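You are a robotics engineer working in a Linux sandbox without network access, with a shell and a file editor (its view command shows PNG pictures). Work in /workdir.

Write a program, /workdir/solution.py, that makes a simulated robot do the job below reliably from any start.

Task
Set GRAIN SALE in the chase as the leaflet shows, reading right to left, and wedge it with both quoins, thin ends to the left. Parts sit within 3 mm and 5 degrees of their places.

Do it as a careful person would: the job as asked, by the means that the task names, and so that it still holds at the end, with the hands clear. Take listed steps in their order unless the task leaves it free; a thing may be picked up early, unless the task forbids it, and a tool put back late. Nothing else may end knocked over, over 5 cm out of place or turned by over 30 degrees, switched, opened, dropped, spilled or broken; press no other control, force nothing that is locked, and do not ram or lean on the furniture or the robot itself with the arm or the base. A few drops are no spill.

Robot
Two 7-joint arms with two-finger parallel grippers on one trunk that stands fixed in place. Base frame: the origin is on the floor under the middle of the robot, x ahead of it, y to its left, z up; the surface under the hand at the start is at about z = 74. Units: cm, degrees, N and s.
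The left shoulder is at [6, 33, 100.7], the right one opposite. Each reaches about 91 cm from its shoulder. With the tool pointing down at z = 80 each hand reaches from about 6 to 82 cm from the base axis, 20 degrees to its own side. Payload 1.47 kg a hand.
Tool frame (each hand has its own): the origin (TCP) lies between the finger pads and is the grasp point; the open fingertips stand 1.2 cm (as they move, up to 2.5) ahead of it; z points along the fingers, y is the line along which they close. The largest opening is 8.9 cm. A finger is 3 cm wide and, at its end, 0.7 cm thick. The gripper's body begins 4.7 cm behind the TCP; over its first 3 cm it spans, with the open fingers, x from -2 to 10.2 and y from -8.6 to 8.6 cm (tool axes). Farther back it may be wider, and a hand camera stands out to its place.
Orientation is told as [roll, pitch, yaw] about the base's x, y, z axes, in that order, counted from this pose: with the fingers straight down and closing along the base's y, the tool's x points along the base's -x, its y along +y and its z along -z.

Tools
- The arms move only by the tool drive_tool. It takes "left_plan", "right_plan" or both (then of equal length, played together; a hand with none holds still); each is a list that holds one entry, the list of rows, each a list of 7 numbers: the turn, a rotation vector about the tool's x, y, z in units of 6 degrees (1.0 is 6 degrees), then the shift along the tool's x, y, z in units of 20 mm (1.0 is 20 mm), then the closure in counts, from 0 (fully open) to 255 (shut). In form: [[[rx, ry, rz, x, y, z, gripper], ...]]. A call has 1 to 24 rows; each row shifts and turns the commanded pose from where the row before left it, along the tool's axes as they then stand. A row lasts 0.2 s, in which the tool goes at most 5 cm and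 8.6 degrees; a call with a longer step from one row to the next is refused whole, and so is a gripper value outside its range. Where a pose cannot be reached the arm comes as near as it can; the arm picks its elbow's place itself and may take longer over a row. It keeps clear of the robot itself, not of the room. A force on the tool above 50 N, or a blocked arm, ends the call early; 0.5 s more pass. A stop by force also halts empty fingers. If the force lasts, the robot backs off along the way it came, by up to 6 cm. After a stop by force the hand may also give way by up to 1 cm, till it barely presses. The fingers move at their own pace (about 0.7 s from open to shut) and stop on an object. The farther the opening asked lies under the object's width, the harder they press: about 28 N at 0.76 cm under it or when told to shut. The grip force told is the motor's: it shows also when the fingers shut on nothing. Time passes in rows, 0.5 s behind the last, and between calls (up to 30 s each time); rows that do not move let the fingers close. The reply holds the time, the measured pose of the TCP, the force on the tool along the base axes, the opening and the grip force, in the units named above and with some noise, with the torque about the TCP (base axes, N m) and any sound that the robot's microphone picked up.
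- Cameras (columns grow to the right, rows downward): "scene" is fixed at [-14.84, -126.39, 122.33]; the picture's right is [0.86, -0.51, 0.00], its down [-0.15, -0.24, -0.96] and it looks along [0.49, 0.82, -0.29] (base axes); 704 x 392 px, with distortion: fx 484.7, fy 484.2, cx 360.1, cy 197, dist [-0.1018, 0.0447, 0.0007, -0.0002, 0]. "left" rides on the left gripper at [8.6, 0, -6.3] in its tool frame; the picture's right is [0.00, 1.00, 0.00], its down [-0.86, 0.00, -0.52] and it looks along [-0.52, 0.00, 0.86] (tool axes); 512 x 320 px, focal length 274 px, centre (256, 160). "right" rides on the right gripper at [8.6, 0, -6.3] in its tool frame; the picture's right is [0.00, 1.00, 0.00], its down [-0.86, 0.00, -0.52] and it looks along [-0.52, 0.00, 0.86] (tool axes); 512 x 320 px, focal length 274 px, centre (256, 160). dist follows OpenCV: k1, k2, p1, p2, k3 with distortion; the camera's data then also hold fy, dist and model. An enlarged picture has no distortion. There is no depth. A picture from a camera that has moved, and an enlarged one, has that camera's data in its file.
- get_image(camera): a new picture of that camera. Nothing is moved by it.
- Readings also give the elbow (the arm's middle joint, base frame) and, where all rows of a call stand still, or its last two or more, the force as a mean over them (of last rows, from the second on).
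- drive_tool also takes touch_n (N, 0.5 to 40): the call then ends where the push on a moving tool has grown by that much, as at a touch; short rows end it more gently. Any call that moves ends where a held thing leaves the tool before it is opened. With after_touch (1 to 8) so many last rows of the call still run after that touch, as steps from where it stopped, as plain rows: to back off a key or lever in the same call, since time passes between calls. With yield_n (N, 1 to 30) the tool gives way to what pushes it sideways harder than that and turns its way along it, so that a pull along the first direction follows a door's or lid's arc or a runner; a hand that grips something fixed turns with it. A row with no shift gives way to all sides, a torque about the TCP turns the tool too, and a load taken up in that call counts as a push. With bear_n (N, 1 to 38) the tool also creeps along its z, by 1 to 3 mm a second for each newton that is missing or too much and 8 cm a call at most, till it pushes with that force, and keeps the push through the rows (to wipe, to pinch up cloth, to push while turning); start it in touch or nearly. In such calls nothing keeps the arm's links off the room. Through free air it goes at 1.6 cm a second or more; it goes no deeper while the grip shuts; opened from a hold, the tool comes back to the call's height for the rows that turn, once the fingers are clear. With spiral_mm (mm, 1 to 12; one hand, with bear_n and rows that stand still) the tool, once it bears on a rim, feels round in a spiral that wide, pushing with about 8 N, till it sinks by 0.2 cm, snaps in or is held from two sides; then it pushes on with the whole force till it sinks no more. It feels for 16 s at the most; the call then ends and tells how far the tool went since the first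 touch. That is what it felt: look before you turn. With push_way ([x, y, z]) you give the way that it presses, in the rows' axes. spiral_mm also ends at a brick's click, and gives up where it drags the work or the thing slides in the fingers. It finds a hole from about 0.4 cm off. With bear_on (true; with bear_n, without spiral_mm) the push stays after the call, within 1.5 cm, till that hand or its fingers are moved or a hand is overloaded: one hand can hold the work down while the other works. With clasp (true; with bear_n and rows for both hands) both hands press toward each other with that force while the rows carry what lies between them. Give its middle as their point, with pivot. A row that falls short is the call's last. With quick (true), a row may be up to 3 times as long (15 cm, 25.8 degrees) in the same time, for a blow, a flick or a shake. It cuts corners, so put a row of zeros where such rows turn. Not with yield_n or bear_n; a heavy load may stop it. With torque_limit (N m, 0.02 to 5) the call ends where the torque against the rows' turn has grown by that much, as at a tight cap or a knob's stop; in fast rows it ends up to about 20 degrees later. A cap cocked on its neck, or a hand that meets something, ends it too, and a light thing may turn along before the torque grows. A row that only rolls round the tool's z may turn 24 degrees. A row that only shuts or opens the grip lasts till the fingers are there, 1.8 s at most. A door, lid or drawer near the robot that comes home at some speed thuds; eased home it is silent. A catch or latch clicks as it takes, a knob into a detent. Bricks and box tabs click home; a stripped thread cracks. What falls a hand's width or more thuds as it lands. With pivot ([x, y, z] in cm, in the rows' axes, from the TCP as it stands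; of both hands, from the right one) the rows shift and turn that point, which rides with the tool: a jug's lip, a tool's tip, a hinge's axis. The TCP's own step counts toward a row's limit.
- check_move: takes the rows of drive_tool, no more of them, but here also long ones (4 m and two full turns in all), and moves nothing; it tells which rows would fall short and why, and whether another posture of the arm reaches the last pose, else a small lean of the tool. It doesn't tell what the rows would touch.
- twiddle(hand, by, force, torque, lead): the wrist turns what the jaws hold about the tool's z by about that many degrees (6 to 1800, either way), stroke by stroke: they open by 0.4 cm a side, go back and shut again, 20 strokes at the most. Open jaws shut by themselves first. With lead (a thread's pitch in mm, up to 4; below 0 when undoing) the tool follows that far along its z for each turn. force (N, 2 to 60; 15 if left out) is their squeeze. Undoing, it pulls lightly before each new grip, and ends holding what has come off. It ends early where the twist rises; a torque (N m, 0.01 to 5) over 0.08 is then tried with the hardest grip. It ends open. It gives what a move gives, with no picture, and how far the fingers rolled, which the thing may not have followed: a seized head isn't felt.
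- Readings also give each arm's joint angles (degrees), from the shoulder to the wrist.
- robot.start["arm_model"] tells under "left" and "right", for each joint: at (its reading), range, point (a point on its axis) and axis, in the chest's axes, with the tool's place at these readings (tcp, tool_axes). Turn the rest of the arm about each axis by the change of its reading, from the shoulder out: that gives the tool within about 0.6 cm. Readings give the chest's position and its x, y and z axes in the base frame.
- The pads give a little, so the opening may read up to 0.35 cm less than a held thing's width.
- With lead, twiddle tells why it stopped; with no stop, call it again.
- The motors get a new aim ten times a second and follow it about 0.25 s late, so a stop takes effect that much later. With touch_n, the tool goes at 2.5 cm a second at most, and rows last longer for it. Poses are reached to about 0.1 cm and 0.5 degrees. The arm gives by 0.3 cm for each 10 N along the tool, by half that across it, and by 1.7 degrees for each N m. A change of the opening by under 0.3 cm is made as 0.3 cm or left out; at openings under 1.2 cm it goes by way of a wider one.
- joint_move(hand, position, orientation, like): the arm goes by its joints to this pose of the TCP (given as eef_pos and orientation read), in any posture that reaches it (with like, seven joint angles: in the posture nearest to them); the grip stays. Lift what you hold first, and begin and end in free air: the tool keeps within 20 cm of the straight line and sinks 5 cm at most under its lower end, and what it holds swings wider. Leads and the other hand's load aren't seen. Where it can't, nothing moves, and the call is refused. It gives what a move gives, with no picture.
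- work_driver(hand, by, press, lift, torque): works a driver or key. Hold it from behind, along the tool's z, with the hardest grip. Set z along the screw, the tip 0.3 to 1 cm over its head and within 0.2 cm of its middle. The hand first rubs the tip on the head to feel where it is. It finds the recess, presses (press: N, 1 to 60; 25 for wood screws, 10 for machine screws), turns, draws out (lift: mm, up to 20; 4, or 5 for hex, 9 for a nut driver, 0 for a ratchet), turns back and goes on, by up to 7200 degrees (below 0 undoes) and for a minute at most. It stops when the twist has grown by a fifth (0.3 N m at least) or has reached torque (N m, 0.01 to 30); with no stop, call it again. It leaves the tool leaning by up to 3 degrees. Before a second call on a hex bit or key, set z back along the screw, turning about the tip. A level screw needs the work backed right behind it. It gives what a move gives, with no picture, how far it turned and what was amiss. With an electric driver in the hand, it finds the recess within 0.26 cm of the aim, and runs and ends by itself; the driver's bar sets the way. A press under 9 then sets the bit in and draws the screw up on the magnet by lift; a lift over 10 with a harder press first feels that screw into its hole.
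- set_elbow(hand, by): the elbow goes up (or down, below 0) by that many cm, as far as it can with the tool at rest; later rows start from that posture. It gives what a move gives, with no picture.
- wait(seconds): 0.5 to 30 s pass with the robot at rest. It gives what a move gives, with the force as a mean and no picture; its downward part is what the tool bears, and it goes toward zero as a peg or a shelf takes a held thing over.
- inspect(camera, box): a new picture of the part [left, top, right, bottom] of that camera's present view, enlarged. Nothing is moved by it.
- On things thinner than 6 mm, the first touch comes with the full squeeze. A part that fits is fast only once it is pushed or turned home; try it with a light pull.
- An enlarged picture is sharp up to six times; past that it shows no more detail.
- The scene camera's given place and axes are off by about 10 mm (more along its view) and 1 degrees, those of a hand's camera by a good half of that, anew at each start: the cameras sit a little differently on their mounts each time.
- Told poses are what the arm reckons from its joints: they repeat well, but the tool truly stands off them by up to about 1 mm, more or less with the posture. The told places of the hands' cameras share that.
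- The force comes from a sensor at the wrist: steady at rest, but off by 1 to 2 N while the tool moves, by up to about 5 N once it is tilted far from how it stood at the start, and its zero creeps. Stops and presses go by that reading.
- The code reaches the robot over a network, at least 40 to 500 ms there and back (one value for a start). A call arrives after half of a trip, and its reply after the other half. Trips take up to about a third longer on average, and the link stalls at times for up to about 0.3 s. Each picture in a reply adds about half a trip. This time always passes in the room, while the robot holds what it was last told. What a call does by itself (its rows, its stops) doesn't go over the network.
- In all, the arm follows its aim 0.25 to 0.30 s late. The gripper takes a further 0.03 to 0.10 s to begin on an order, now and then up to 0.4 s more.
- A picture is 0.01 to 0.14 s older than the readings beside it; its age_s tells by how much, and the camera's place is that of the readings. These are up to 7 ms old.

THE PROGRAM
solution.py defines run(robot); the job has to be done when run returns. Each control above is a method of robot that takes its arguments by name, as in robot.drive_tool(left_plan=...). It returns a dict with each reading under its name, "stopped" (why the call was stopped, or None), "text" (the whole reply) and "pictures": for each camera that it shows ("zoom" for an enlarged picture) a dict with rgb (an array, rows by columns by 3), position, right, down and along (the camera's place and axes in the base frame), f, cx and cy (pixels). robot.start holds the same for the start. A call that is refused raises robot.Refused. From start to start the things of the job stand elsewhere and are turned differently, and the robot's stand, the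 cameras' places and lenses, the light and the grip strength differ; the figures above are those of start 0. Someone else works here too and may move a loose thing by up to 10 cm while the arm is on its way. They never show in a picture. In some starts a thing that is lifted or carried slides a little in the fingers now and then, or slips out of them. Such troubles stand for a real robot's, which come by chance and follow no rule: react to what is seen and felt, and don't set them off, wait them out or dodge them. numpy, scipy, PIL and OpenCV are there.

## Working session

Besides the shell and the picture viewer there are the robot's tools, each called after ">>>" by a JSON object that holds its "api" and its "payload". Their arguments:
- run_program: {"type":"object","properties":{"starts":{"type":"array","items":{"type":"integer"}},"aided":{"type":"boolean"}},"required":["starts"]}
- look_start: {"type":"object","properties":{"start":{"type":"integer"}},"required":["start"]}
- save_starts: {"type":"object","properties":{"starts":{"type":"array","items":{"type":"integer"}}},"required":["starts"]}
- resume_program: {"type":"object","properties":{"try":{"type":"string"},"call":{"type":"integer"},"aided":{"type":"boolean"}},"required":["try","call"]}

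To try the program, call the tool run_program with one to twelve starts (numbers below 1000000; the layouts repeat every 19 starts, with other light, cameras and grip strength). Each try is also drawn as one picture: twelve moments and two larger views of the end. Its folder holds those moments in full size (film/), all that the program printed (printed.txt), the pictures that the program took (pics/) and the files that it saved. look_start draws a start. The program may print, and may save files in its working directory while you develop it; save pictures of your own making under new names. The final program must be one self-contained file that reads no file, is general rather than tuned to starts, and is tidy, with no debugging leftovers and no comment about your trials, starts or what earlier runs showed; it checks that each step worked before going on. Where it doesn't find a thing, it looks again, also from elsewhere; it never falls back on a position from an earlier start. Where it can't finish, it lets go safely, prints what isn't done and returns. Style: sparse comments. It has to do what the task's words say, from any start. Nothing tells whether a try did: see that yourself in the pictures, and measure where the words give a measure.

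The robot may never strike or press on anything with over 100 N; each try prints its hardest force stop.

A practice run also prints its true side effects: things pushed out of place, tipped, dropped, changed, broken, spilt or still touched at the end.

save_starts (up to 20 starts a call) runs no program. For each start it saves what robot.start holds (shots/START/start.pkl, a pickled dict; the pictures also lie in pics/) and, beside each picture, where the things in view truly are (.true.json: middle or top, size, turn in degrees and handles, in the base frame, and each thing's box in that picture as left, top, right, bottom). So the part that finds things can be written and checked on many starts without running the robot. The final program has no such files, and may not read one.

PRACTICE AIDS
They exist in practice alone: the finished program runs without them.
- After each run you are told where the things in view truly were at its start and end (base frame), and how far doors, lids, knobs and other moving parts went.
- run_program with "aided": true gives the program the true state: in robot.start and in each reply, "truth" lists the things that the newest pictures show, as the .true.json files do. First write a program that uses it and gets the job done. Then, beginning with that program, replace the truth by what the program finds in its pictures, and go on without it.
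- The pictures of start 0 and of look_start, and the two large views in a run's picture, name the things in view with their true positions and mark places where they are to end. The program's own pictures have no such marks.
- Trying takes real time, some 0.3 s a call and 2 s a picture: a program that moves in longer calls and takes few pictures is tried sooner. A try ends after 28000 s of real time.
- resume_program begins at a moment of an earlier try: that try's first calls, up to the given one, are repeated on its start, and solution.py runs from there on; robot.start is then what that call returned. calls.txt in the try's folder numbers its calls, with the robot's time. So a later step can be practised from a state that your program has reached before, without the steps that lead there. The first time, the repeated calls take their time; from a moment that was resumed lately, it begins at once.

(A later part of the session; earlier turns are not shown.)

View /tmp/m6.png

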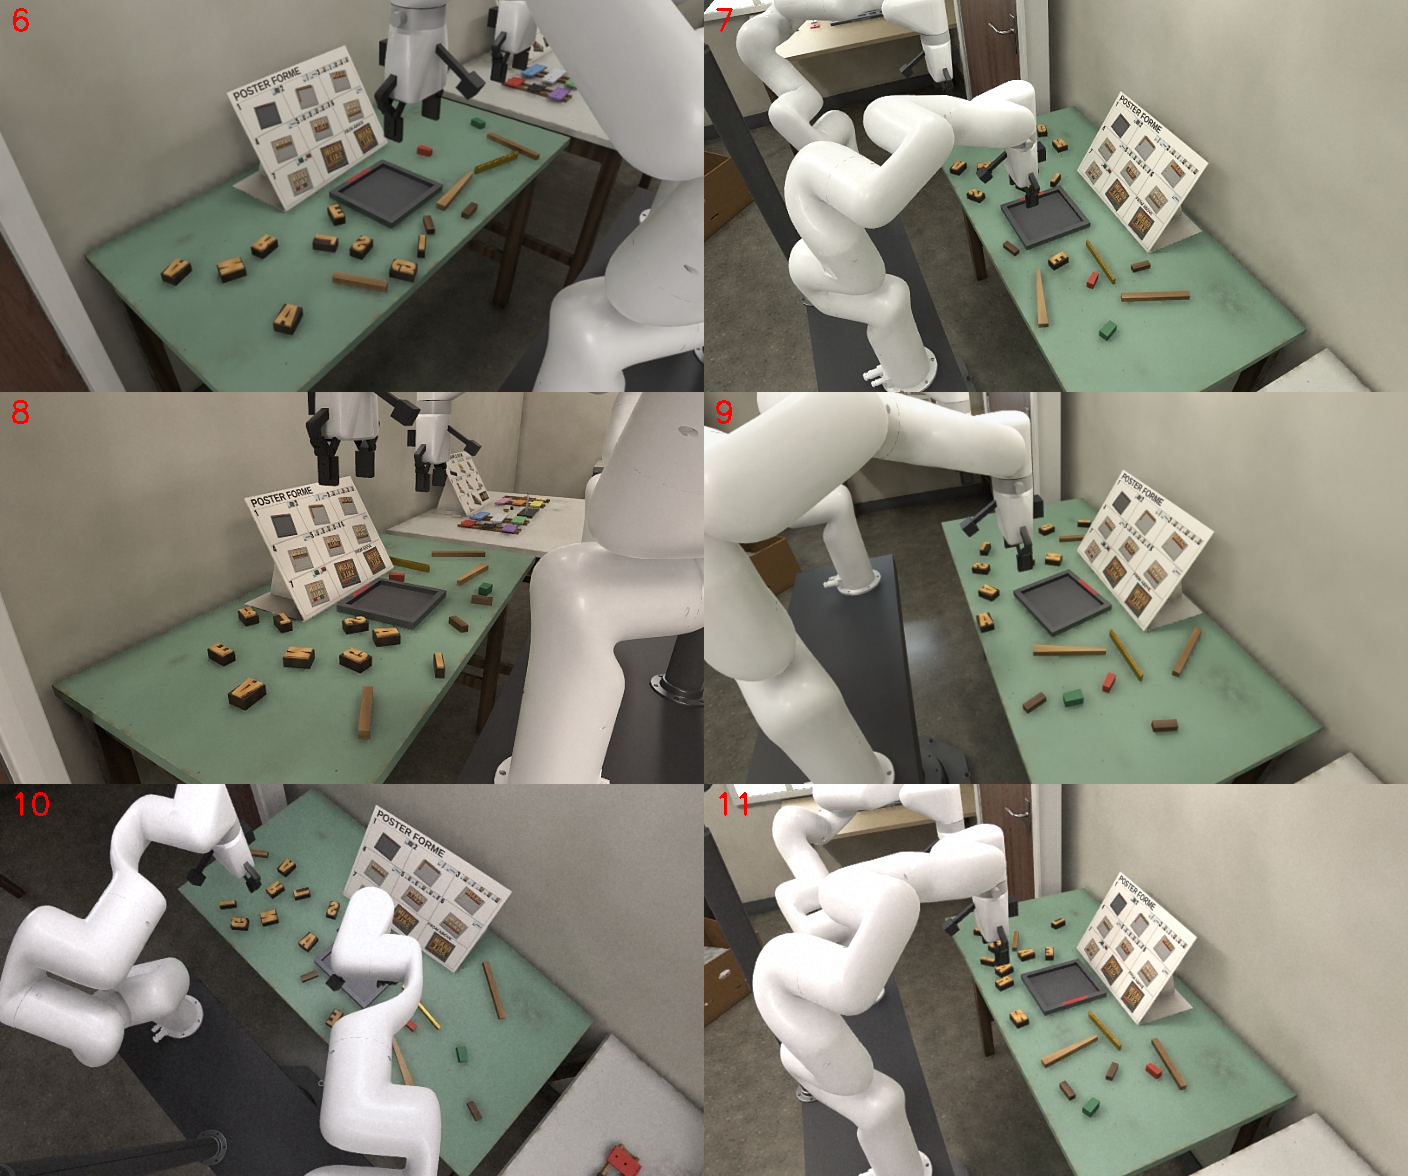

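View /tmp/m12.png

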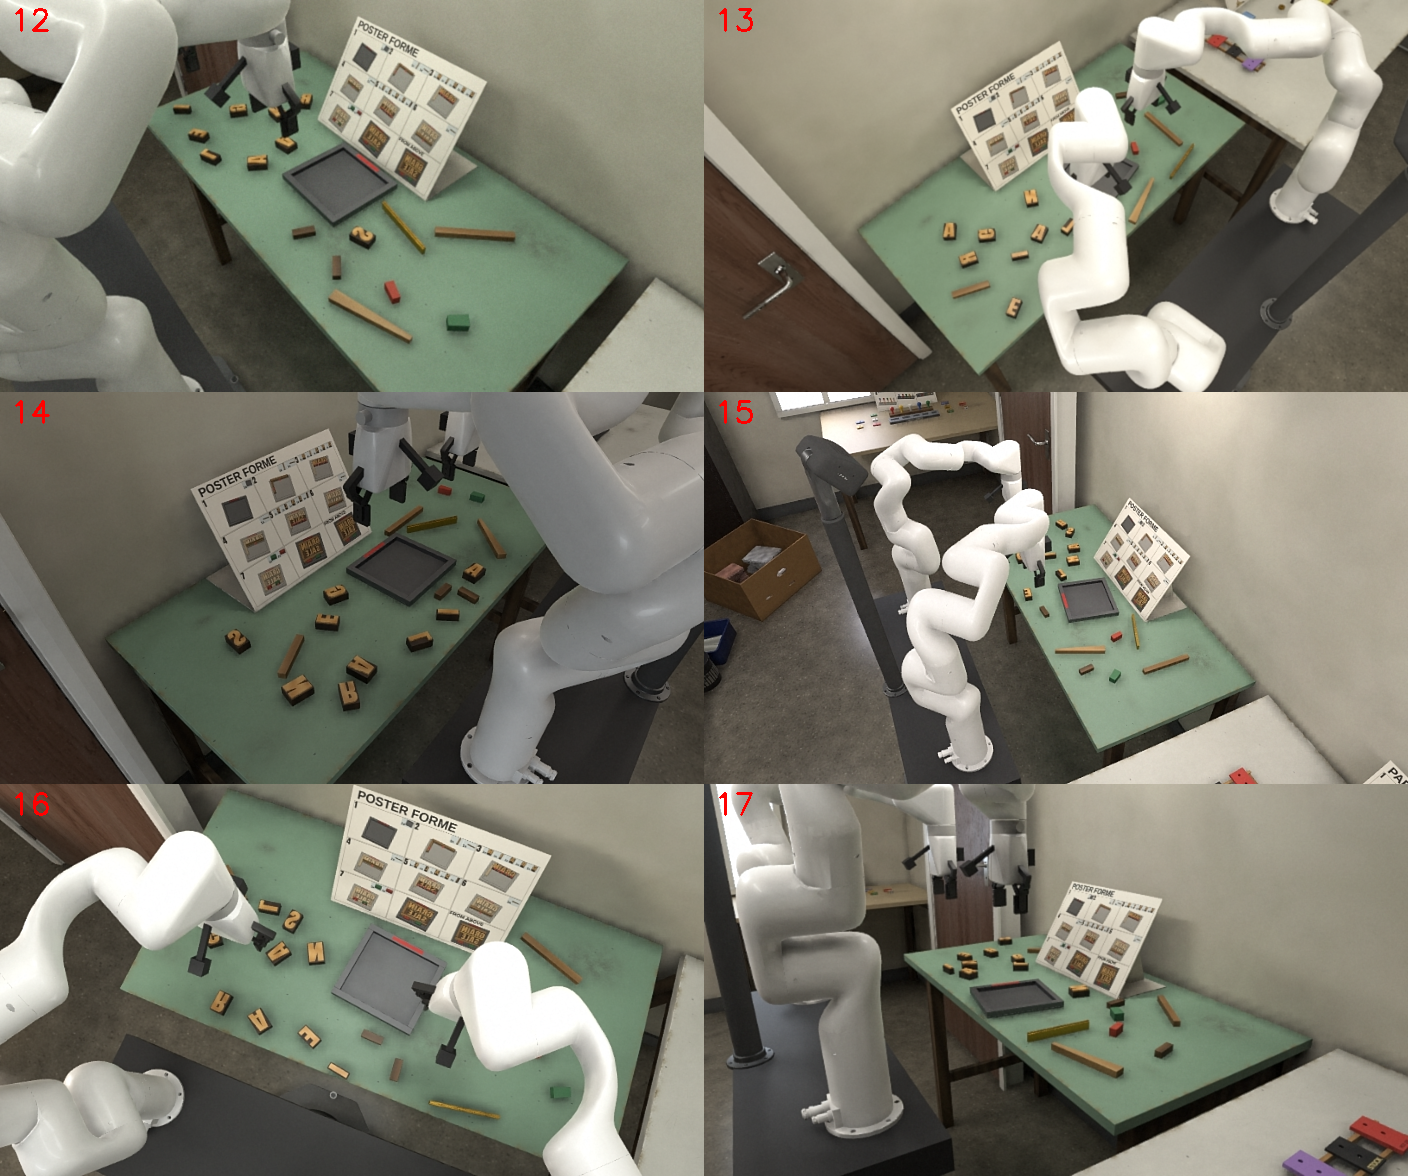

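```bash
cd /workdir; mkdir -p dev; cat > dev/xlib.py <<'E'
import numpy as np, cv2, pickle
from scipy.spatial.transform import Rotation as Rot
R0=np.diag([-1.,1,-1])
def RZ(a): return Rot.from_euler('z',a,degrees=True).as_matrix()
def ori(yaw=0,pitch=0,roll=0): return Rot.from_euler('xyz',[roll,pitch,yaw],degrees=True).as_matrix()@R0
class X:
    def __init__(s,robot):
        s.robot=robot; s.r=dict(robot.start); s.g={'left':0,'right':0}; s.log=[]
    def pose(s,h):
        return np.array(s.r[h+'_eef_pos'],float), Rot.from_euler('xyz',s.r[h+'_orientation'],degrees=True).as_matrix()@R0
    def up(s,r):
        s.r.update({k:v for k,v in r.items() if k!='pictures'}); return r
    def go(s,h,p1=None,Rb=None,g=None,step=4,d=None,hold=0,**kw):
        p0,Ra=s.pose(h)
        if d is not None: p1=p0+np.array(d,float)
        p1=p0 if p1 is None else np.array(p1,float)
        Rb=Ra if Rb is None else Rb
        if g is not None: s.g[h]=g
        rv=Rot.from_matrix(Ra.T@Rb).as_rotvec()
        n=int(max(1,np.ceil(np.linalg.norm(p1-p0)/step-1e-6),np.ceil(np.degrees(np.linalg.norm(rv))/8)))
        out=[];R=Ra
        for i in range(n):
            out.append([float(v) for v in list(np.degrees(rv)/n/6)+list(R.T@(p1-p0)/n/2)+[s.g[h]]])
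            R=R@Rot.from_rotvec(rv/n).as_matrix()
        out+= [[0,0,0,0,0,0,s.g[h]]]*hold
        for i in range(0,len(out),24):
            r=s.up(s.robot.drive_tool(**{h+'_plan':[out[i:i+24]]},**kw))
            if r['stopped']: break
        return r
    def show(s,h,tag=''):
        r=s.r
        print(tag,'t',r['time'],r[h+'_eef_pos'],r[h+'_orientation'],'F',r[h+'_wrist_force'],'T',r[h+'_ft_torque'],'w',r[h+'_gripper_width'],r[h+'_gripper_force'],r['stopped'])
    def pic(s,h,box=None,tag=''):
        r=s.robot.get_image(camera=h) if box is None else s.robot.inspect(camera=h,box=box)
        s.up(r)
        p=list(r['pictures'].values())[0]
        s.log.append(dict(tag=tag,hand=h,pic=p,read={k:v for k,v in s.r.items() if k not in('pictures','text','arm_model')},keys=list(r.keys())))
        return p
    def save(s): pickle.dump(s.log,open('log.pkl','wb'))
E
cat > dev/e1.py <<'E'
def run(robot):
    x=X(robot); h='right'
    x.go('left',[35,35,105])
    x.go(h,[48,-8.6,85],ori(0)); x.show(h)
    for g in (0,50,100,150,200,230,255):
        x.go(h,g=g,hold=3); x.show(h,f'g{g}')
        x.go(h,[48,-8.6,78],ori(0),hold=2); x.show(h,'  above')
        r=x.go(h,d=[0,0,-2.4],step=.1,touch_n=2); 
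        if not r['stopped']: r=x.go(h,d=[0,0,-2.4],step=.1,touch_n=2)
        x.show(h,'  touch')
        if g==0: print(r['text'])
        x.up(robot.wait(seconds=.5)); x.show(h,'  wait')
        x.go(h,[48,-8.6,80],ori(0))
    x.go(h,[48,-8.6,82]); x.pic(h,tag='closed')
    for nm,p in (('table',[35,-20,79]),('wall',[40,-9.1,81]),('g',[43,9.5,81]),('long',[57,-31.5,81])):
        x.go(h,[p[0],p[1],83],ori(0));x.go(h,p,hold=2); x.show(h,nm)
        r=x.go(h,d=[0,0,-2.4],step=.1,touch_n=2)
        if not r['stopped']: r=x.go(h,d=[0,0,-2.4],step=.1,touch_n=2)
        x.show(h,'  touch'); x.up(robot.wait(seconds=.5)); x.show(h,'  wait')
        x.go(h,d=[0,0,4])
    x.go(h,[48,-8.6,83],ori(3)); x.go(h,[48,-15,77.4],hold=2); x.show(h,'in')
    r=x.go(h,d=[0,-2.4,0],step=.1,touch_n=3); x.show(h,'side')
    for i in range(6):
        x.go(h,d=[0,-.07,0],hold=2); x.show(h,'side')
    x.go(h,d=[0,1,0]); x.go(h,d=[0,0,6],g=0)
    x.go(h,[36,-43,86],ori(0)); x.pic(h,tag='quoin'); x.pic(h,[192,60,320,140])
    x.go(h,[52,-58,86],ori(0)); x.pic(h,tag='quoin')
    x.go(h,[42,0,95],ori(0)); x.go(h,[43,9.5,82],ori(0)); x.pic(h,tag='g'); x.pic(h,[192,80,320,160])
    x.save()
E
cat dev/xlib.py dev/e1.py > solution.py
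```

```text
(no output)
```

>>> {"api": "run_program", "payload": {"starts": [0]}}

```text
start 0: the program ran to its end; ended at 161 s after 82 calls; force stops 0; side effects: none; picture: runs/005_start0/film.png
truly, at the start (base frame, cm): steel chase middle [48.9, -8.6, 75.0], turned -87.0 degrees; long furniture stick middle [57.0, -31.5, 74.8], turned -77.0 degrees; short furniture stick middle [61.2, 12.7, 74.8], turned -175.0 degrees; brass rule middle [44.3, -38.2, 75.2], turned 169.0 degrees; wooden g letter middle [43.0, 9.5, 75.2], turned -87.0 degrees; wooden r letter middle [36.2, 20.2, 75.2], turned 102.0 degrees; wooden a letter middle [64.9, 25.2, 75.2], turned -138.0 degrees; wooden i letter middle [48.7, 25.6, 75.2], turned 112.0 degrees; wooden n letter middle [52.2, 7.1, 75.2], turned -90.0 degrees; blank quad middle [39.9, -46.9, 74.8], turned 21.0 degrees; wooden s letter middle [33.3, -9.7, 75.2], turned -131.0 degrees; wooden a letter middle [59.9, 33.6, 75.2], turned 155.0 degrees; wooden l letter middle [31.3, 4.8, 75.2], turned 1.0 degrees; wooden e letter middle [40.4, 32.2, 75.2], turned -155.0 degrees; blank quad middle [72.5, -34.1, 74.8], turned -95.0 degrees; tapered foot stick middle [42.2, -25.1, 74.8], turned -167.0 degrees
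truly, at the end (base frame, cm): steel chase middle [48.9, -8.6, 75.0], turned -87.0 degrees; long furniture stick middle [57.1, -31.5, 74.8], turned -77.0 degrees; short furniture stick middle [61.2, 12.7, 74.8], turned -175.0 degrees; brass rule middle [44.3, -38.2, 75.2], turned 169.0 degrees; wooden g letter middle [43.1, 9.5, 75.2], turned -87.0 degrees; wooden r letter middle [36.2, 20.2, 75.2], turned 102.0 degrees; wooden a letter middle [64.9, 25.2, 75.2], turned -138.0 degrees; wooden i letter middle [48.7, 25.6, 75.2], turned 112.0 degrees; wooden n letter middle [52.2, 7.1, 75.2], turned -90.0 degrees; blank quad middle [39.9, -46.9, 74.8], turned 21.0 degrees; wooden s letter middle [33.3, -9.7, 75.2], turned -131.0 degrees; wooden a letter middle [59.9, 33.6, 75.2], turned 155.0 degrees; wooden l letter middle [31.3, 4.8, 75.2], turned 1.0 degrees; wooden e letter middle [40.4, 32.2, 75.2], turned -155.0 degrees; blank quad middle [72.5, -34.1, 74.8], turned -95.0 degrees; tapered foot stick middle [42.2, -25.1, 74.8], turned -167.0 degrees
] w 0.0 22.3 None
wall t 89.1 [39.97, -9.15, 81.0] [-0.2, 0.1, 0.1] F [0.1, -0.1, 0.1] T [0.04, 0.02, 0.0] w 0.0 22.3 None
  touch t 96.4 [39.97, -9.17, 78.44] [-0.2, 0.1, 0.1] F [-0.2, -0.4, 0.5] T [0.07, -0.03, 0.01] w 0.0 22.5 stopped in row 4 (right hand): the force on the tool changed by as much as was asked; the commanded pose now lies on the row's line, as far along as the tool got
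  wait t 97.7 [39.97, -9.17, 78.44] [-0.2, 0.1, 0.1] F [-0.2, -0.2, 0.4] T [0.05, -0.01, 0.0] w 0.0 22.6 None
g t 104.1 [42.93, 9.61, 81.04] [-0.1, 0.1, 0.1] F [-0.2, -0.4, 0.5] T [0.07, -0.02, -0.01] w 0.0 22.8 None
  touch t 109.8 [42.96, 9.6, 78.78] [-0.2, 0.1, 0.1] F [-0.4, -0.3, 0.5] T [0.05, -0.06, 0.0] w 0.0 22.4 stopped in row 24 (right hand): the force on the tool changed by as much as was asked; the commanded pose now lies on the row's line, as far along as the tool got
  wait t 111.2 [42.97, 9.6, 78.78] [-0.1, 0.1, 0.1] F [-0.2, -0.1, 0.4] T [0.02, -0.03, 0.0] w 0.0 22.3 None
long t 117.0 [56.97, -31.48, 81.02] [0.0, 0.0, 0.1] F [-0.2, -0.5, 0.4] T [0.07, -0.03, -0.01] w 0.0 22.3 None
  touch t 125.3 [56.98, -31.43, 78.03] [0.0, 0.0, 0.1] F [0.0, -0.7, 0.7] T [0.11, -0.01, 0.0] w 0.0 22.9 stopped in row 9 (right hand): the force on the tool changed by as much as was asked; the commanded pose now lies on the row's line, as far along as the tool got
  wait t 126.7 [56.98, -31.43, 78.03] [0.0, 0.0, 0.1] F [-0.1, -0.8, 0.5] T [0.12, -0.02, 0.0] w 0.0 23.2 None
in t 132.0 [47.97, -14.95, 77.42] [0.1, 0.1, 2.9] F [0.1, -0.2, 0.2] T [0.02, 0.0, 0.01] w 0.0 22.4 None
side t 136.0 [47.87, -16.12, 77.46] [0.1, 0.1, 2.9] F [-0.3, 0.6, 0.3] T [0.02, -0.04, 0.0] w 0.0 22.8 stopped in row 16 (right hand): the force on the tool changed by as much as was asked; the commanded pose now lies on the row's line, as far along as the tool got
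side t 137.4 [47.87, -16.12, 77.46] [0.1, 0.1, 2.9] F [-0.3, -0.2, 0.3] T [0.08, -0.04, -0.01] w 0.0 22.9 None
side t 139.0 [47.87, -16.13, 77.46] [0.2, 0.1, 3.0] F [-0.7, 2.5, 0.2] T [0.08, -0.01, 0.0] w 0.0 22.1 None
side t 140.4 [47.86, -16.13, 77.46] [0.3, 0.0, 3.1] F [0.7, 4.1, -0.6] T [0.12, 0.01, 0.02] w 0.0 22.4 None
side t 141.9 [47.86, -16.13, 77.46] [0.3, 0.0, 3.1] F [-0.9, 4.7, 0.1] T [0.13, -0.02, 0.0] w 0.0 22.4 None
side t 143.5 [47.86, -16.14, 77.46] [0.4, 0.0, 3.2] F [0.3, 6.3, -1.1] T [0.14, -0.01, 0.02] w 0.0 22.6 None
side t 144.9 [47.86, -16.14, 77.46] [0.4, 0.0, 3.2] F [0.1, 6.1, -0.9] T [0.16, -0.05, 0.02] w 0.0 22.5 None
```

```bash
cd /workdir; grep -v -E '^(left|chest|right_[a-z])' runs/005_start0/printed.txt | cut -c1-130 | head -48; cd runs/005_start0; python3 -c "
import pickle,cv2,numpy as np
L=pickle.load(open('log.pkl','rb'))
print(L[0]['keys'],L[2]['keys'])
z=[l['pic']['rgb'] for l in L]
cv2.imwrite('/tmp/a.png',np.vstack([np.hstack(z[:3]),np.hstack(z[3:6])])[...,::-1])
"
```

```text
 t 4.5 [48.02, -8.71, 85.02] [-0.2, 0.3, 0.0] F [-0.1, 0.0, 0.4] T [-0.01, -0.04, 0.0] w 8.89 0.0 None
g0 t 6.2 [47.99, -8.65, 85.0] [0.0, 0.2, 0.0] F [-0.3, -0.1, 0.4] T [0.02, -0.06, -0.01] w 8.89 0.0 None
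  above t 7.9 [47.97, -8.61, 77.99] [0.1, -0.3, 0.1] F [-0.2, -0.1, 0.2] T [0.02, -0.04, 0.01] w 8.89 0.0 None
  touch t 13.3 [48.03, -8.59, 75.94] [0.0, -0.3, 0.1] F [-0.6, -0.2, 1.1] T [-0.08, -0.05, -0.01] w 8.89 0.0 stopped in row 23 (ri
time: 13.3
right joints allow a turn about the tool's z of: [360.0, -70.0]
stopped in row 23 (right hand): the force on the tool changed by as much as was asked; the commanded pose now lies on the row's li
  wait t 14.7 [48.02, -8.57, 75.94] [0.0, -0.3, 0.1] F [-0.4, -0.1, 0.5] T [-0.01, -0.06, 0.0] w 8.89 0.1 None
g50 t 18.2 [47.99, -8.64, 79.99] [0.1, 0.2, 0.1] F [-0.2, -0.4, 0.1] T [0.07, -0.03, -0.01] w 7.2 0.0 None
  above t 19.8 [47.99, -8.52, 77.97] [-0.2, -0.3, -0.4] F [0.1, -0.3, 0.0] T [0.05, 0.01, 0.0] w 7.2 0.1 None
  touch t 24.0 [48.1, -8.51, 76.53] [-0.1, -0.3, -0.4] F [0.1, -0.3, 1.0] T [0.07, 0.03, 0.01] w 7.2 0.1 stopped in row 17 (right 
  wait t 25.3 [48.11, -8.51, 76.53] [-0.1, -0.3, -0.4] F [0.0, -0.1, 0.7] T [0.04, 0.02, 0.0] w 7.2 0.0 None
g100 t 28.8 [47.96, -8.65, 79.97] [0.1, 0.1, 0.1] F [0.1, -0.1, 0.4] T [0.03, 0.02, -0.01] w 5.41 0.1 None
  above t 30.2 [48.01, -8.61, 78.02] [0.1, 0.1, 0.1] F [-0.2, 0.0, 0.4] T [-0.01, -0.03, 0.0] w 5.41 0.1 None
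  touch t 33.7 [48.0, -8.65, 76.93] [0.1, 0.1, 0.1] F [-0.5, -0.4, 0.5] T [0.07, -0.05, 0.0] w 5.41 0.0 stopped in row 13 (right h
  wait t 35.1 [48.0, -8.65, 76.93] [0.1, 0.1, 0.1] F [-0.4, -0.2, 0.7] T [0.03, -0.06, 0.0] w 5.41 0.1 None
g150 t 38.0 [47.95, -8.52, 80.02] [-0.2, -0.2, 0.1] F [-0.2, -0.3, -0.1] T [0.06, -0.03, 0.0] w 3.69 0.1 None
  above t 39.5 [48.03, -8.64, 77.97] [0.0, 0.2, 0.1] F [-0.3, -0.2, 0.3] T [0.05, -0.05, 0.0] w 3.69 0.0 None
  touch t 42.3 [48.05, -8.63, 77.16] [0.0, 0.2, 0.1] F [0.1, 0.0, 0.6] T [0.01, 0.01, 0.0] w 3.69 0.0 stopped in row 10 (right han
  wait t 43.6 [48.05, -8.63, 77.16] [0.0, 0.2, 0.1] F [0.2, 0.0, 0.3] T [0.0, 0.03, 0.0] w 3.69 0.0 None
g200 t 46.5 [47.96, -8.56, 79.98] [0.2, 0.0, -0.4] F [0.0, 0.0, 0.1] T [0.0, 0.0, -0.01] w 1.87 0.1 None
  above t 48.0 [48.02, -8.62, 77.98] [-0.3, 0.3, 0.1] F [-0.4, -0.3, 0.1] T [0.06, -0.06, 0.0] w 1.87 0.1 None
  touch t 50.9 [48.04, -8.68, 77.24] [-0.3, 0.3, 0.0] F [-0.3, -0.6, 0.9] T [0.07, -0.03, 0.0] w 1.87 0.0 stopped in row 10 (right
  wait t 52.2 [48.05, -8.67, 77.24] [-0.3, 0.3, 0.0] F [-0.2, -0.7, 0.6] T [0.08, -0.04, -0.01] w 1.87 0.0 None
g230 t 55.3 [47.99, -8.56, 79.98] [-0.1, -0.4, 0.0] F [-0.2, -0.3, 0.2] T [0.06, -0.03, 0.0] w 0.81 0.1 None
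  above t 56.8 [47.95, -8.6, 77.94] [0.2, 0.1, 0.0] F [-0.4, -0.4, 0.3] T [0.06, -0.07, 0.0] w 0.81 0.0 None
  touch t 59.7 [47.92, -8.62, 77.21] [0.2, 0.0, 0.0] F [-0.3, -0.3, 0.9] T [0.04, -0.02, 0.0] w 0.81 0.0 stopped in row 10 (right 
  wait t 61.1 [47.93, -8.61, 77.21] [0.2, 0.0, 0.0] F [-0.2, -0.1, 0.6] T [0.01, -0.02, -0.01] w 0.81 0.1 None
g255 t 64.1 [48.01, -8.6, 80.01] [0.2, 0.0, 0.0] F [-0.4, -0.3, 0.0] T [0.06, -0.05, 0.0] w 0.0 22.9 None
  above t 65.5 [48.01, -8.67, 77.96] [-0.2, 0.3, 0.0] F [-0.2, -0.2, 0.3] T [0.04, -0.02, 0.0] w 0.0 22.4 None
  touch t 68.5 [47.98, -8.62, 77.14] [-0.2, 0.2, 0.0] F [-0.1, -0.6, 0.6] T [0.1, -0.01, 0.0] w 0.0 22.2 stopped in row 11 (right 
  wait t 69.8 [47.99, -8.62, 77.14] [-0.2, 0.2, 0.0] F [-0.2, -0.5, 0.5] T [0.07, -0.02, 0.01] w 0.0 22.8 None
table t 76.0 [34.97, -20.01, 79.01] [-0.2, 0.1, 0.1] F [-0.1, -0.2, 0.2] T [0.03, -0.01, -0.01] w 0.0 22.7 None
  touch t 83.5 [35.06, -20.0, 76.44] [-0.2, 0.1, 0.1] F [-0.4, -0.5, 0.7] T [0.09, -0.02, 0.0] w 0.0 22.5 stopped in row 5 (right 
  wait t 84.8 [35.07, -20.0, 76.44] [-0.2, 0.1, 0.1] F [-0.2, -0.6, 0.7] T [0.12, -0.02, 0.0] w 0.0 22.3 None
wall t 89.1 [39.97, -9.15, 81.0] [-0.2, 0.1, 0.1] F [0.1, -0.1, 0.1] T [0.04, 0.02, 0.0] w 0.0 22.3 None
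  touch t 96.4 [39.97, -9.17, 78.44] [-0.2, 0.1, 0.1] F [-0.2, -0.4, 0.5] T [0.07, -0.03, 0.01] w 0.0 22.5 stopped in row 4 (right
  wait t 97.7 [39.97, -9.17, 78.44] [-0.2, 0.1, 0.1] F [-0.2, -0.2, 0.4] T [0.05, -0.01, 0.0] w 0.0 22.6 None
g t 104.1 [42.93, 9.61, 81.04] [-0.1, 0.1, 0.1] F [-0.2, -0.4, 0.5] T [0.07, -0.02, -0.01] w 0.0 22.8 None
  touch t 109.8 [42.96, 9.6, 78.78] [-0.2, 0.1, 0.1] F [-0.4, -0.3, 0.5] T [0.05, -0.06, 0.0] w 0.0 22.4 stopped in row 24 (right 
  wait t 111.2 [42.97, 9.6, 78.78] [-0.1, 0.1, 0.1] F [-0.2, -0.1, 0.4] T [0.02, -0.03, 0.0] w 0.0 22.3 None
long t 117.0 [56.97, -31.48, 81.02] [0.0, 0.0, 0.1] F [-0.2, -0.5, 0.4] T [0.07, -0.03, -0.01] w 0.0 22.3 None
  touch t 125.3 [56.98, -31.43, 78.03] [0.0, 0.0, 0.1] F [0.0, -0.7, 0.7] T [0.11, -0.01, 0.0] w 0.0 22.9 stopped in row 9 (right 
  wait t 126.7 [56.98, -31.43, 78.03] [0.0, 0.0, 0.1] F [-0.1, -0.8, 0.5] T [0.12, -0.02, 0.0] w 0.0 23.2 None
in t 132.0 [47.97, -14.95, 77.42] [0.1, 0.1, 2.9] F [0.1, -0.2, 0.2] T [0.02, 0.0, 0.01] w 0.0 22.4 None
side t 136.0 [47.87, -16.12, 77.46] [0.1, 0.1, 2.9] F [-0.3, 0.6, 0.3] T [0.02, -0.04, 0.0] w 0.0 22.8 stopped in row 16 (right ha
side t 137.4 [47.87, -16.12, 77.46] [0.1, 0.1, 2.9] F [-0.3, -0.2, 0.3] T [0.08, -0.04, -0.01] w 0.0 22.9 None
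side t 139.0 [47.87, -16.13, 77.46] [0.2, 0.1, 3.0] F [-0.7, 2.5, 0.2] T [0.08, -0.01, 0.0] w 0.0 22.1 None
['stopped', 'text', 'taken', 'pictures'] ['stopped', 'text', '4.00 times; it has an f, cx and cy of its own', 'pictures']
```

View /tmp/a.png

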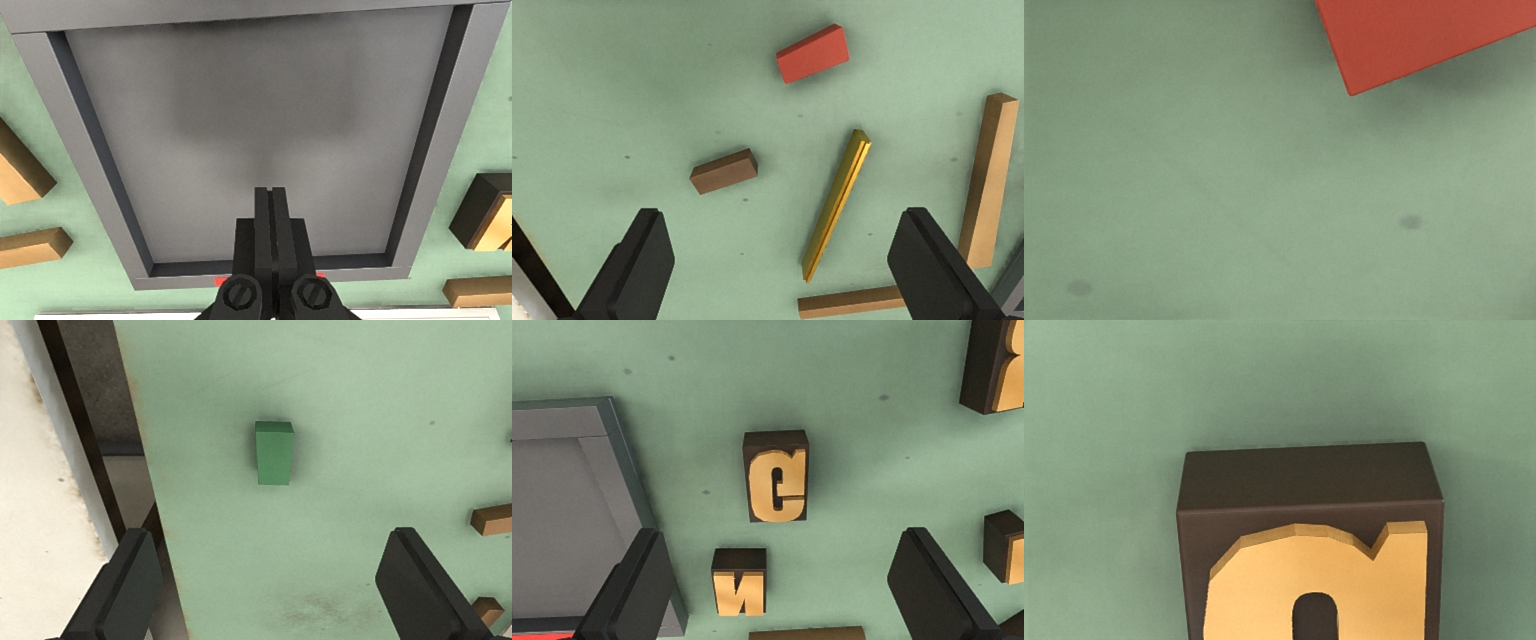

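```bash
cd /workdir; cat > dev/e2.py <<'E'
def run(robot):
    x=X(robot); h='right'
    if robot.start['right_eef_pos'][0]>42:
        # tracking
        p,R=x.pose(h); p=p.copy()
        def mv(d,yaw=0,hold=0):
            nonlocal p,R
            d=np.array(d,float); n=int(max(1,np.ceil(np.linalg.norm(d)/3),np.ceil(abs(yaw)/8)))
            rows=[]
            for i in range(n):
                rows.append([0,0,-yaw/n/6]+[float(v) for v in R.T@d/n/2]+[0]); R=R@RZ(-yaw/n)
            rows+=[[0]*7]*hold
            p+=d
            x.up(robot.drive_tool(right_plan=[rows])); q,Q=x.pose(h)
            print(np.round(d,2),yaw,'err',np.round(q-p,2),np.round(np.degrees(Rot.from_matrix(Q@R.T).as_rotvec()),1),x.r['right_joint angles'],x.r['time'])
        mv([0,0,-12]);mv([0,0,0]);mv([0,0,0],hold=5)
        for k in range(4): mv([0.05,0,0])
        for k in range(4): mv([-0.05,0,0])
        for k in range(3): mv([0,0.05,0])
        for k in range(3): mv([0,-0.05,0])
        mv([0,0,-3]);mv([0,0,3]);mv([0,0,-3]);mv([0,1,0]);mv([0,-1,0]);mv([1,0,0]);mv([-1,0,0])
        for k in range(3): mv([0,0,0],.2)
        for k in range(3): mv([0,0,0],-.2)
        mv([0,0,0],-45);mv([0,0,0],45);mv([10,10,0]);mv([0,0,-1]);mv([8,0,0]);mv([0,0,-1]);mv([4,0,0]);mv([0,0,1])
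        return
    x.go('left',[35,35,105])
    x.go(h,[48,-8.6,85],ori(3),g=255)
    U=np.array([0.0523,-0.9986,0]);V=np.array([0.9986,0.0523,0]);c=np.array([48.9,-8.6,0])
    def probe(D,half,dep,guess):
        z=78.44-dep
        x.go(h,c+D*(half-guess-.7)+[0,0,z],ori(3))
        x.go(h,d=D*2.4,step=.1,touch_n=2)
        p,R=x.pose(h); print('dir',D,'depth',round(78.44-p[2],2),'thick',round(half-(p-c)@D,2),x.r['right_wrist_force'],x.r['right_ft_torque'],x.r['right_orientation'])
        x.go(h,d=-D*.5)
    for D in (U,-U):
        for dep in (.15,.4,.6,.8,1.15): probe(D,8.75,dep,1.1)
    for D in (V,-V):
        for dep in (.15,.5,1.15): probe(D,8.2,dep,1.5)
    x.go(h,c+U*7+[0,0,77.5],ori(3))
    x.go(h,hold=5,bear_n=4,push_way=[0,-1,0]); x.show(h,'bear4')
    x.go(h,d=V*2,step=.2,bear_n=4,push_way=[0,-1,0]); x.show(h,'bear4 slide')
    x.go(h,hold=5,bear_n=25,push_way=[0,-1,0]); x.show(h,'bear25')
    x.go(h,d=-U*1);x.go(h,d=[0,0,8])
    x.go(h,[45,-5,92],ori(0),g=150)
    x.go('left',[45,16,95],ori(-90,-45),g=0)
    x.pic('left',tag='side'); x.pic('left',[192,100,320,180])
    x.go(h,[45,-5,92],ori(-90))
    x.pic('left',tag='side'); x.pic('left',[192,100,320,180])
    x.save()
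E
cat dev/xlib.py dev/e2.py > solution.py
```

```text
(no output)
```

>>> {"api": "run_program", "payload": {"starts": [0,5]}}

```text
start 0: the program ran to its end; ended at 111 s after 63 calls; force stops 0; side effects: none; picture: runs/006_start0/film.png
truly, at the start (base frame, cm): steel chase middle [48.9, -8.6, 75.0], turned -87.0 degrees; long furniture stick middle [57.0, -31.5, 74.8], turned -77.0 degrees; short furniture stick middle [61.2, 12.7, 74.8], turned -175.0 degrees; brass rule middle [44.3, -38.2, 75.2], turned 169.0 degrees; wooden g letter middle [43.0, 9.5, 75.2], turned -87.0 degrees; wooden r letter middle [36.2, 20.2, 75.2], turned 102.0 degrees; wooden a letter middle [64.9, 25.2, 75.2], turned -138.0 degrees; wooden i letter middle [48.7, 25.6, 75.2], turned 112.0 degrees; wooden n letter middle [52.2, 7.1, 75.2], turned -90.0 degrees; blank quad middle [39.9, -46.9, 74.8], turned 21.0 degrees; wooden s letter middle [33.3, -9.7, 75.2], turned -131.0 degrees; wooden a letter middle [59.9, 33.6, 75.2], turned 155.0 degrees; wooden l letter middle [31.3, 4.8, 75.2], turned 1.0 degrees; wooden e letter middle [40.4, 32.2, 75.2], turned -155.0 degrees; blank quad middle [72.5, -34.1, 74.8], turned -95.0 degrees; tapered foot stick middle [42.2, -25.1, 74.8], turned -167.0 degrees
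truly, at the end (base frame, cm): steel chase middle [49.0, -9.5, 75.0], turned -87.0 degrees; long furniture stick middle [57.0, -31.5, 74.8], turned -77.0 degrees; short furniture stick middle [61.2, 12.7, 74.8], turned -175.0 degrees; brass rule middle [44.3, -38.2, 75.2], turned 169.0 degrees; wooden g letter middle [43.0, 9.5, 75.2], turned -87.0 degrees; wooden r letter middle [36.2, 20.2, 75.2], turned 102.0 degrees; wooden a letter middle [64.9, 25.2, 75.2], turned -138.0 degrees; wooden i letter middle [48.7, 25.6, 75.2], turned 112.0 degrees; wooden n letter middle [52.2, 7.1, 75.2], turned -90.0 degrees; blank quad middle [39.9, -46.9, 74.8], turned 21.0 degrees; wooden s letter middle [33.3, -9.7, 75.2], turned -131.0 degrees; wooden a letter middle [59.9, 33.6, 75.2], turned 155.0 degrees; wooden l letter middle [31.3, 4.8, 75.2], turned 1.0 degrees; wooden e letter middle [40.4, 32.2, 75.2], turned -155.0 degrees; blank quad middle [72.5, -34.1, 74.8], turned -95.0 degrees; tapered foot stick middle [42.2, -25.1, 74.8], turned -167.0 degrees
dir [ 0.0523 -0.9986  0.    ] depth 0.12 thick 0.6 [-0.3, 0.4, 1.0] [0.01, -0.03, 0.01] [0.0, 0.0, 3.0]
dir [ 0.0523 -0.9986  0.    ] depth 0.4 thick 0.62 [0.1, 0.3, 0.3] [0.03, -0.02, 0.01] [0.0, 0.0, 3.0]
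dir [ 0.0523 -0.9986  0.    ] depth 0.62 thick 0.64 [-0.1, 0.5, 0.4] [0.05, -0.02, 0.01] [0.4, -0.2, 3.0]
dir [ 0.0523 -0.9986  0.    ] depth 0.8 thick 1.26 [-0.2, 0.4, 0.3] [0.0, -0.04, 0.0] [0.0, 0.1, 3.0]
dir [ 0.0523 -0.9986  0.    ] depth 1.11 thick 1.29 [-0.4, 0.4, 0.3] [0.04, -0.03, 0.0] [0.0, 0.1, 3.0]
dir [-0.0523  0.9986 -0.    ] depth 0.2 thick 0.66 [-0.2, -0.9, 0.6] [0.01, -0.04, 0.01] [-0.1, 0.1, 3.1]
dir [-0.0523  0.9986 -0.    ] depth 0.46 thick 0.67 [0.1, -1.2, 0.1] [0.04, -0.01, 0.02] [0.0, -0.5, 3.0]
dir [-0.0523  0.9986 -0.    ] depth 0.57 thick 0.66 [0.3, -1.0, 0.3] [0.05, 0.02, 0.0] [-0.1, 0.2, 3.0]
dir [-0.0523  0.9986 -0.    ] depth 0.8 thick 1.31 [0.0, -1.3, 0.2] [0.07, -0.03, -0.01] [-0.1, 0.2, 3.0]
dir [-0.0523  0.9986 -0.    ] depth 1.13 thick 1.35 [0.2, -0.6, 0.0] [0.01, 0.0, 0.0] [0.3, -0.1, 3.0]
dir [0.9986 0.0523 0.    ] depth 0.17 thick 1.54 [-0.8, -0.5, 0.1] [0.07, -0.06, -0.01] [-0.1, 0.1, 3.0]
dir [0.9986 0.0523 0.    ] depth 0.54 thick 1.57 [-0.7, -0.4, 0.4] [0.09, -0.02, 0.01] [-0.1, 0.1, 3.0]
dir [0.9986 0.0523 0.    ] depth 1.12 thick 1.54 [-0.6, -0.4, -0.1] [0.07, -0.03, -0.01] [0.3, -0.2, 3.1]
dir [-0.9986 -0.0523 -0.    ] depth 0.21 thick 1.47 [0.9, 0.1, 0.1] [0.03, -0.03, 0.0] [-0.1, 0.0, 3.1]
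dir [-0.9986 -0.0523 -0.    ] depth 0.48 thick 1.47 [0.5, -0.1, 0.7] [0.02, 0.0, 0.0] [-0.1, 0.0, 3.1]
dir [-0.9986 -0.0523 -0.    ] depth 1.1 thick 1.49 [0.6, 0.2, 0.2] [-0.01, 0.0, -0.01] [-0.1, 0.0, 2.6]
bear4 t 93.6 [49.25, -16.06, 77.55] [0.2, 0.0, 3.4] F [-1.0, 4.1, -0.3] T [0.12, -0.05, 0.0] w 0.0 22.8 None
bear4 slide t 96.5 [51.1, -15.96, 77.45] [0.1, 0.2, 3.3] F [-3.2, 4.2, 0.7] T [0.1, 0.01, -0.02] w 0.0 22.7 None
bear25 t 98.7 [51.39, -17.48, 77.8] [0.6, -0.1, 3.5] F [-2.6, 11.6, 3.9] T [0.26, 0.07, -0.13] w 0.0 22.9 None

start 5: the program ran to its end; ended at 49 s after 38 calls; force stops 0; side effects: none; picture: runs/006_start5/film.png
truly, at the start (base frame, cm): steel chase middle [58.7, 3.0, 75.0], turned -90.0 degrees; long furniture stick middle [56.0, -17.4, 74.8], turned -118.0 degrees; short furniture stick middle [76.2, 40.2, 74.8], turned -118.0 degrees; brass rule middle [65.9, -18.2, 75.2], turned -107.0 degrees; wooden g letter middle [53.3, 18.4, 75.2], turned -38.0 degrees; wooden r letter middle [65.2, 23.7, 75.2], turned 32.0 degrees; wooden a letter middle [41.7, 13.4, 75.2], turned 85.0 degrees; wooden i letter middle [54.3, 26.5, 75.2], turned -76.0 degrees; wooden n letter middle [46.1, 23.8, 75.2], turned 0.0 degrees; blank quad middle [39.7, -23.0, 74.8], turned 79.0 degrees; wooden s letter middle [42.8, -6.4, 75.2], turned 138.0 degrees; wooden a letter middle [70.4, 32.4, 75.2], turned 165.0 degrees; wooden l letter middle [49.7, 33.8, 75.2], turned 30.0 degrees; wooden e letter middle [62.1, 35.7, 75.2], turned -48.0 degrees; blank quad middle [67.9, -36.8, 74.8], turned 42.0 degrees; tapered foot stick middle [46.4, -21.1, 74.8], turned 89.0 degrees
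truly, at the end (base frame, cm): steel chase middle [58.7, 3.0, 75.0], turned -90.0 degrees; long furniture stick middle [56.0, -17.4, 74.8], turned -118.0 degrees; short furniture stick middle [76.2, 40.2, 74.8], turned -118.0 degrees; brass rule middle [65.9, -18.2, 75.2], turned -107.0 degrees; wooden g letter middle [53.3, 18.4, 75.2], turned -38.0 degrees; wooden r letter middle [65.2, 23.7, 75.2], turned 32.0 degrees; wooden a letter middle [41.7, 13.4, 75.2], turned 85.0 degrees; wooden i letter middle [54.3, 26.5, 75.2], turned -76.0 degrees; wooden n letter middle [46.1, 23.8, 75.2], turned 0.0 degrees; blank quad middle [39.7, -23.0, 74.8], turned 79.0 degrees; wooden s letter middle [42.8, -6.4, 75.2], turned 138.0 degrees; wooden a letter middle [70.4, 32.4, 75.2], turned 165.0 degrees; wooden l letter middle [49.7, 33.8, 75.2], turned 30.0 degrees; wooden e letter middle [62.1, 35.7, 75.2], turned -48.0 degrees; blank quad middle [67.9, -36.8, 74.8], turned 42.0 degrees; tapered foot stick middle [46.4, -21.1, 74.8], turned 89.0 degrees
.  ] 0 err [-0.02 -0.    0.01] [0. 0. 0.] [41.8, -2.7, -13.6, 128.9, -0.8, 53.7, -151.3] 18.9
[ 0.   -0.05  0.  ] 0 err [ 0.02 -0.04  0.01] [0. 0. 0.] [41.7, -2.7, -13.6, 128.9, -0.8, 53.7, -151.4] 20.1
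[ 0.   -0.05  0.  ] 0 err [0.01 0.03 0.02] [0. 0. 0.] [41.7, -2.7, -13.6, 128.9, -0.8, 53.7, -151.4] 21.2
[ 0.  0. -3.] 0 err [0.   0.01 0.03] [-0.1  0.1  0. ] [41.5, 0.1, -13.5, 131.2, 0.0, 48.8, -152.0] 22.4
[0. 0. 3.] 0 err [-0.03 -0.01 -0.02] [ 0.  -0.1  0. ] [41.3, -2.8, -13.2, 129.1, -0.8, 53.6, -151.4] 23.6
[ 0.  0. -3.] 0 err [ 0.04  0.01 -0.03] [-0.1  0.1  0. ] [41.0, 0.2, -13.0, 131.2, 0.0, 48.7, -152.0] 24.7
[0. 1. 0.] 0 err [-0.02  0.04  0.02] [-0.1  0.  -0.1] [41.5, 0.8, -12.4, 130.4, 0.2, 48.8, -150.9] 25.9
[ 0. -1.  0.] 0 err [-0.05  0.   -0.02] [0. 0. 0.] [40.8, 0.0, -12.9, 131.4, 0.0, 48.6, -152.0] 27.0
[1. 0. 0.] 0 err [-0.04 -0.01 -0.05] [ 0.   0.1 -0.1] [40.4, 1.7, -13.1, 129.5, 0.5, 49.0, -153.0] 28.2
[-1.  0.  0.] 0 err [ 0.02 -0.03 -0.01] [0. 0. 0.] [40.7, 0.0, -12.7, 131.4, 0.0, 48.6, -152.1] 29.3
[0. 0. 0.] 0.2 err [ 0.02 -0.04 -0.03] [ 0.   0.  -0.2] [40.7, 0.1, -12.8, 131.4, 0.0, 48.6, -152.1] 30.5
[0. 0. 0.] 0.2 err [ 0.02 -0.05 -0.03] [0.  0.  0.1] [40.7, 0.1, -12.8, 131.4, 0.0, 48.6, -152.6] 31.6
[0. 0. 0.] 0.2 err [ 0.02 -0.05 -0.03] [ 0.   0.  -0.1] [40.7, 0.1, -12.8, 131.4, 0.0, 48.6, -152.6] 32.8
[0. 0. 0.] -0.2 err [ 0.02 -0.05 -0.03] [0.  0.  0.1] [40.7, 0.1, -12.8, 131.4, 0.0, 48.6, -152.6] 33.9
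[0. 0. 0.] -0.2 err [ 0.02 -0.05 -0.03] [0.  0.  0.3] [40.7, 0.1, -12.8, 131.4, 0.0, 48.6, -152.6] 35.1
[0. 0. 0.] -0.2 err [ 0.02 -0.04 -0.03] [ 0.  0. -0.] [40.6, 0.1, -12.7, 131.4, 0.0, 48.6, -152.1] 36.2
[0. 0. 0.] -45 err [ 0.02 -0.04 -0.04] [-0.1 -0.  -0. ] [39.7, 0.1, -11.8, 131.3, -0.1, 48.7, -107.1] 38.4
[0. 0. 0.] 45 err [ 0.03 -0.04 -0.04] [0.  0.  0.3] [38.8, 0.1, -10.9, 131.4, -0.1, 48.5, -152.3] 40.6
[10. 10.  0.] 0 err [-0.02  0.03 -0.06] [-0.2  0.1  0.1] [42.0, 24.7, -11.5, 98.6, 5.5, 57.4, -151.6] 42.5
[ 0.  0. -1.] 0 err [-0.04  0.01 -0.01] [-0.1 -0.   0.1] [41.8, 25.2, -11.2, 99.4, 5.7, 55.9, -151.7] 43.7
[8. 0. 0.] 0 err [-0.05 -0.01 -0.05] [-0.1  0.1  0.2] [35.3, 39.3, -9.9, 77.0, 7.0, 64.3, -155.7] 45.3
[ 0.  0. -1.] 0 err [0.02 0.01 0.07] [ 0.  -0.1  0.1] [35.2, 39.8, -9.8, 77.7, 6.9, 63.0, -155.6] 46.4
[4. 0. 0.] 0 err [ 0.02 -0.07  0.  ] [-0.1 -0.   0.1] [31.8, 48.9, -8.9, 62.2, 7.1, 69.5, -156.8] 47.8
[0. 0. 1.] 0 err [ 0.02 -0.04 -0.06] [-0.1 -0.   0.1] [33.0, 48.8, -11.1, 61.2, 8.8, 70.8, -157.4] 49.1
```

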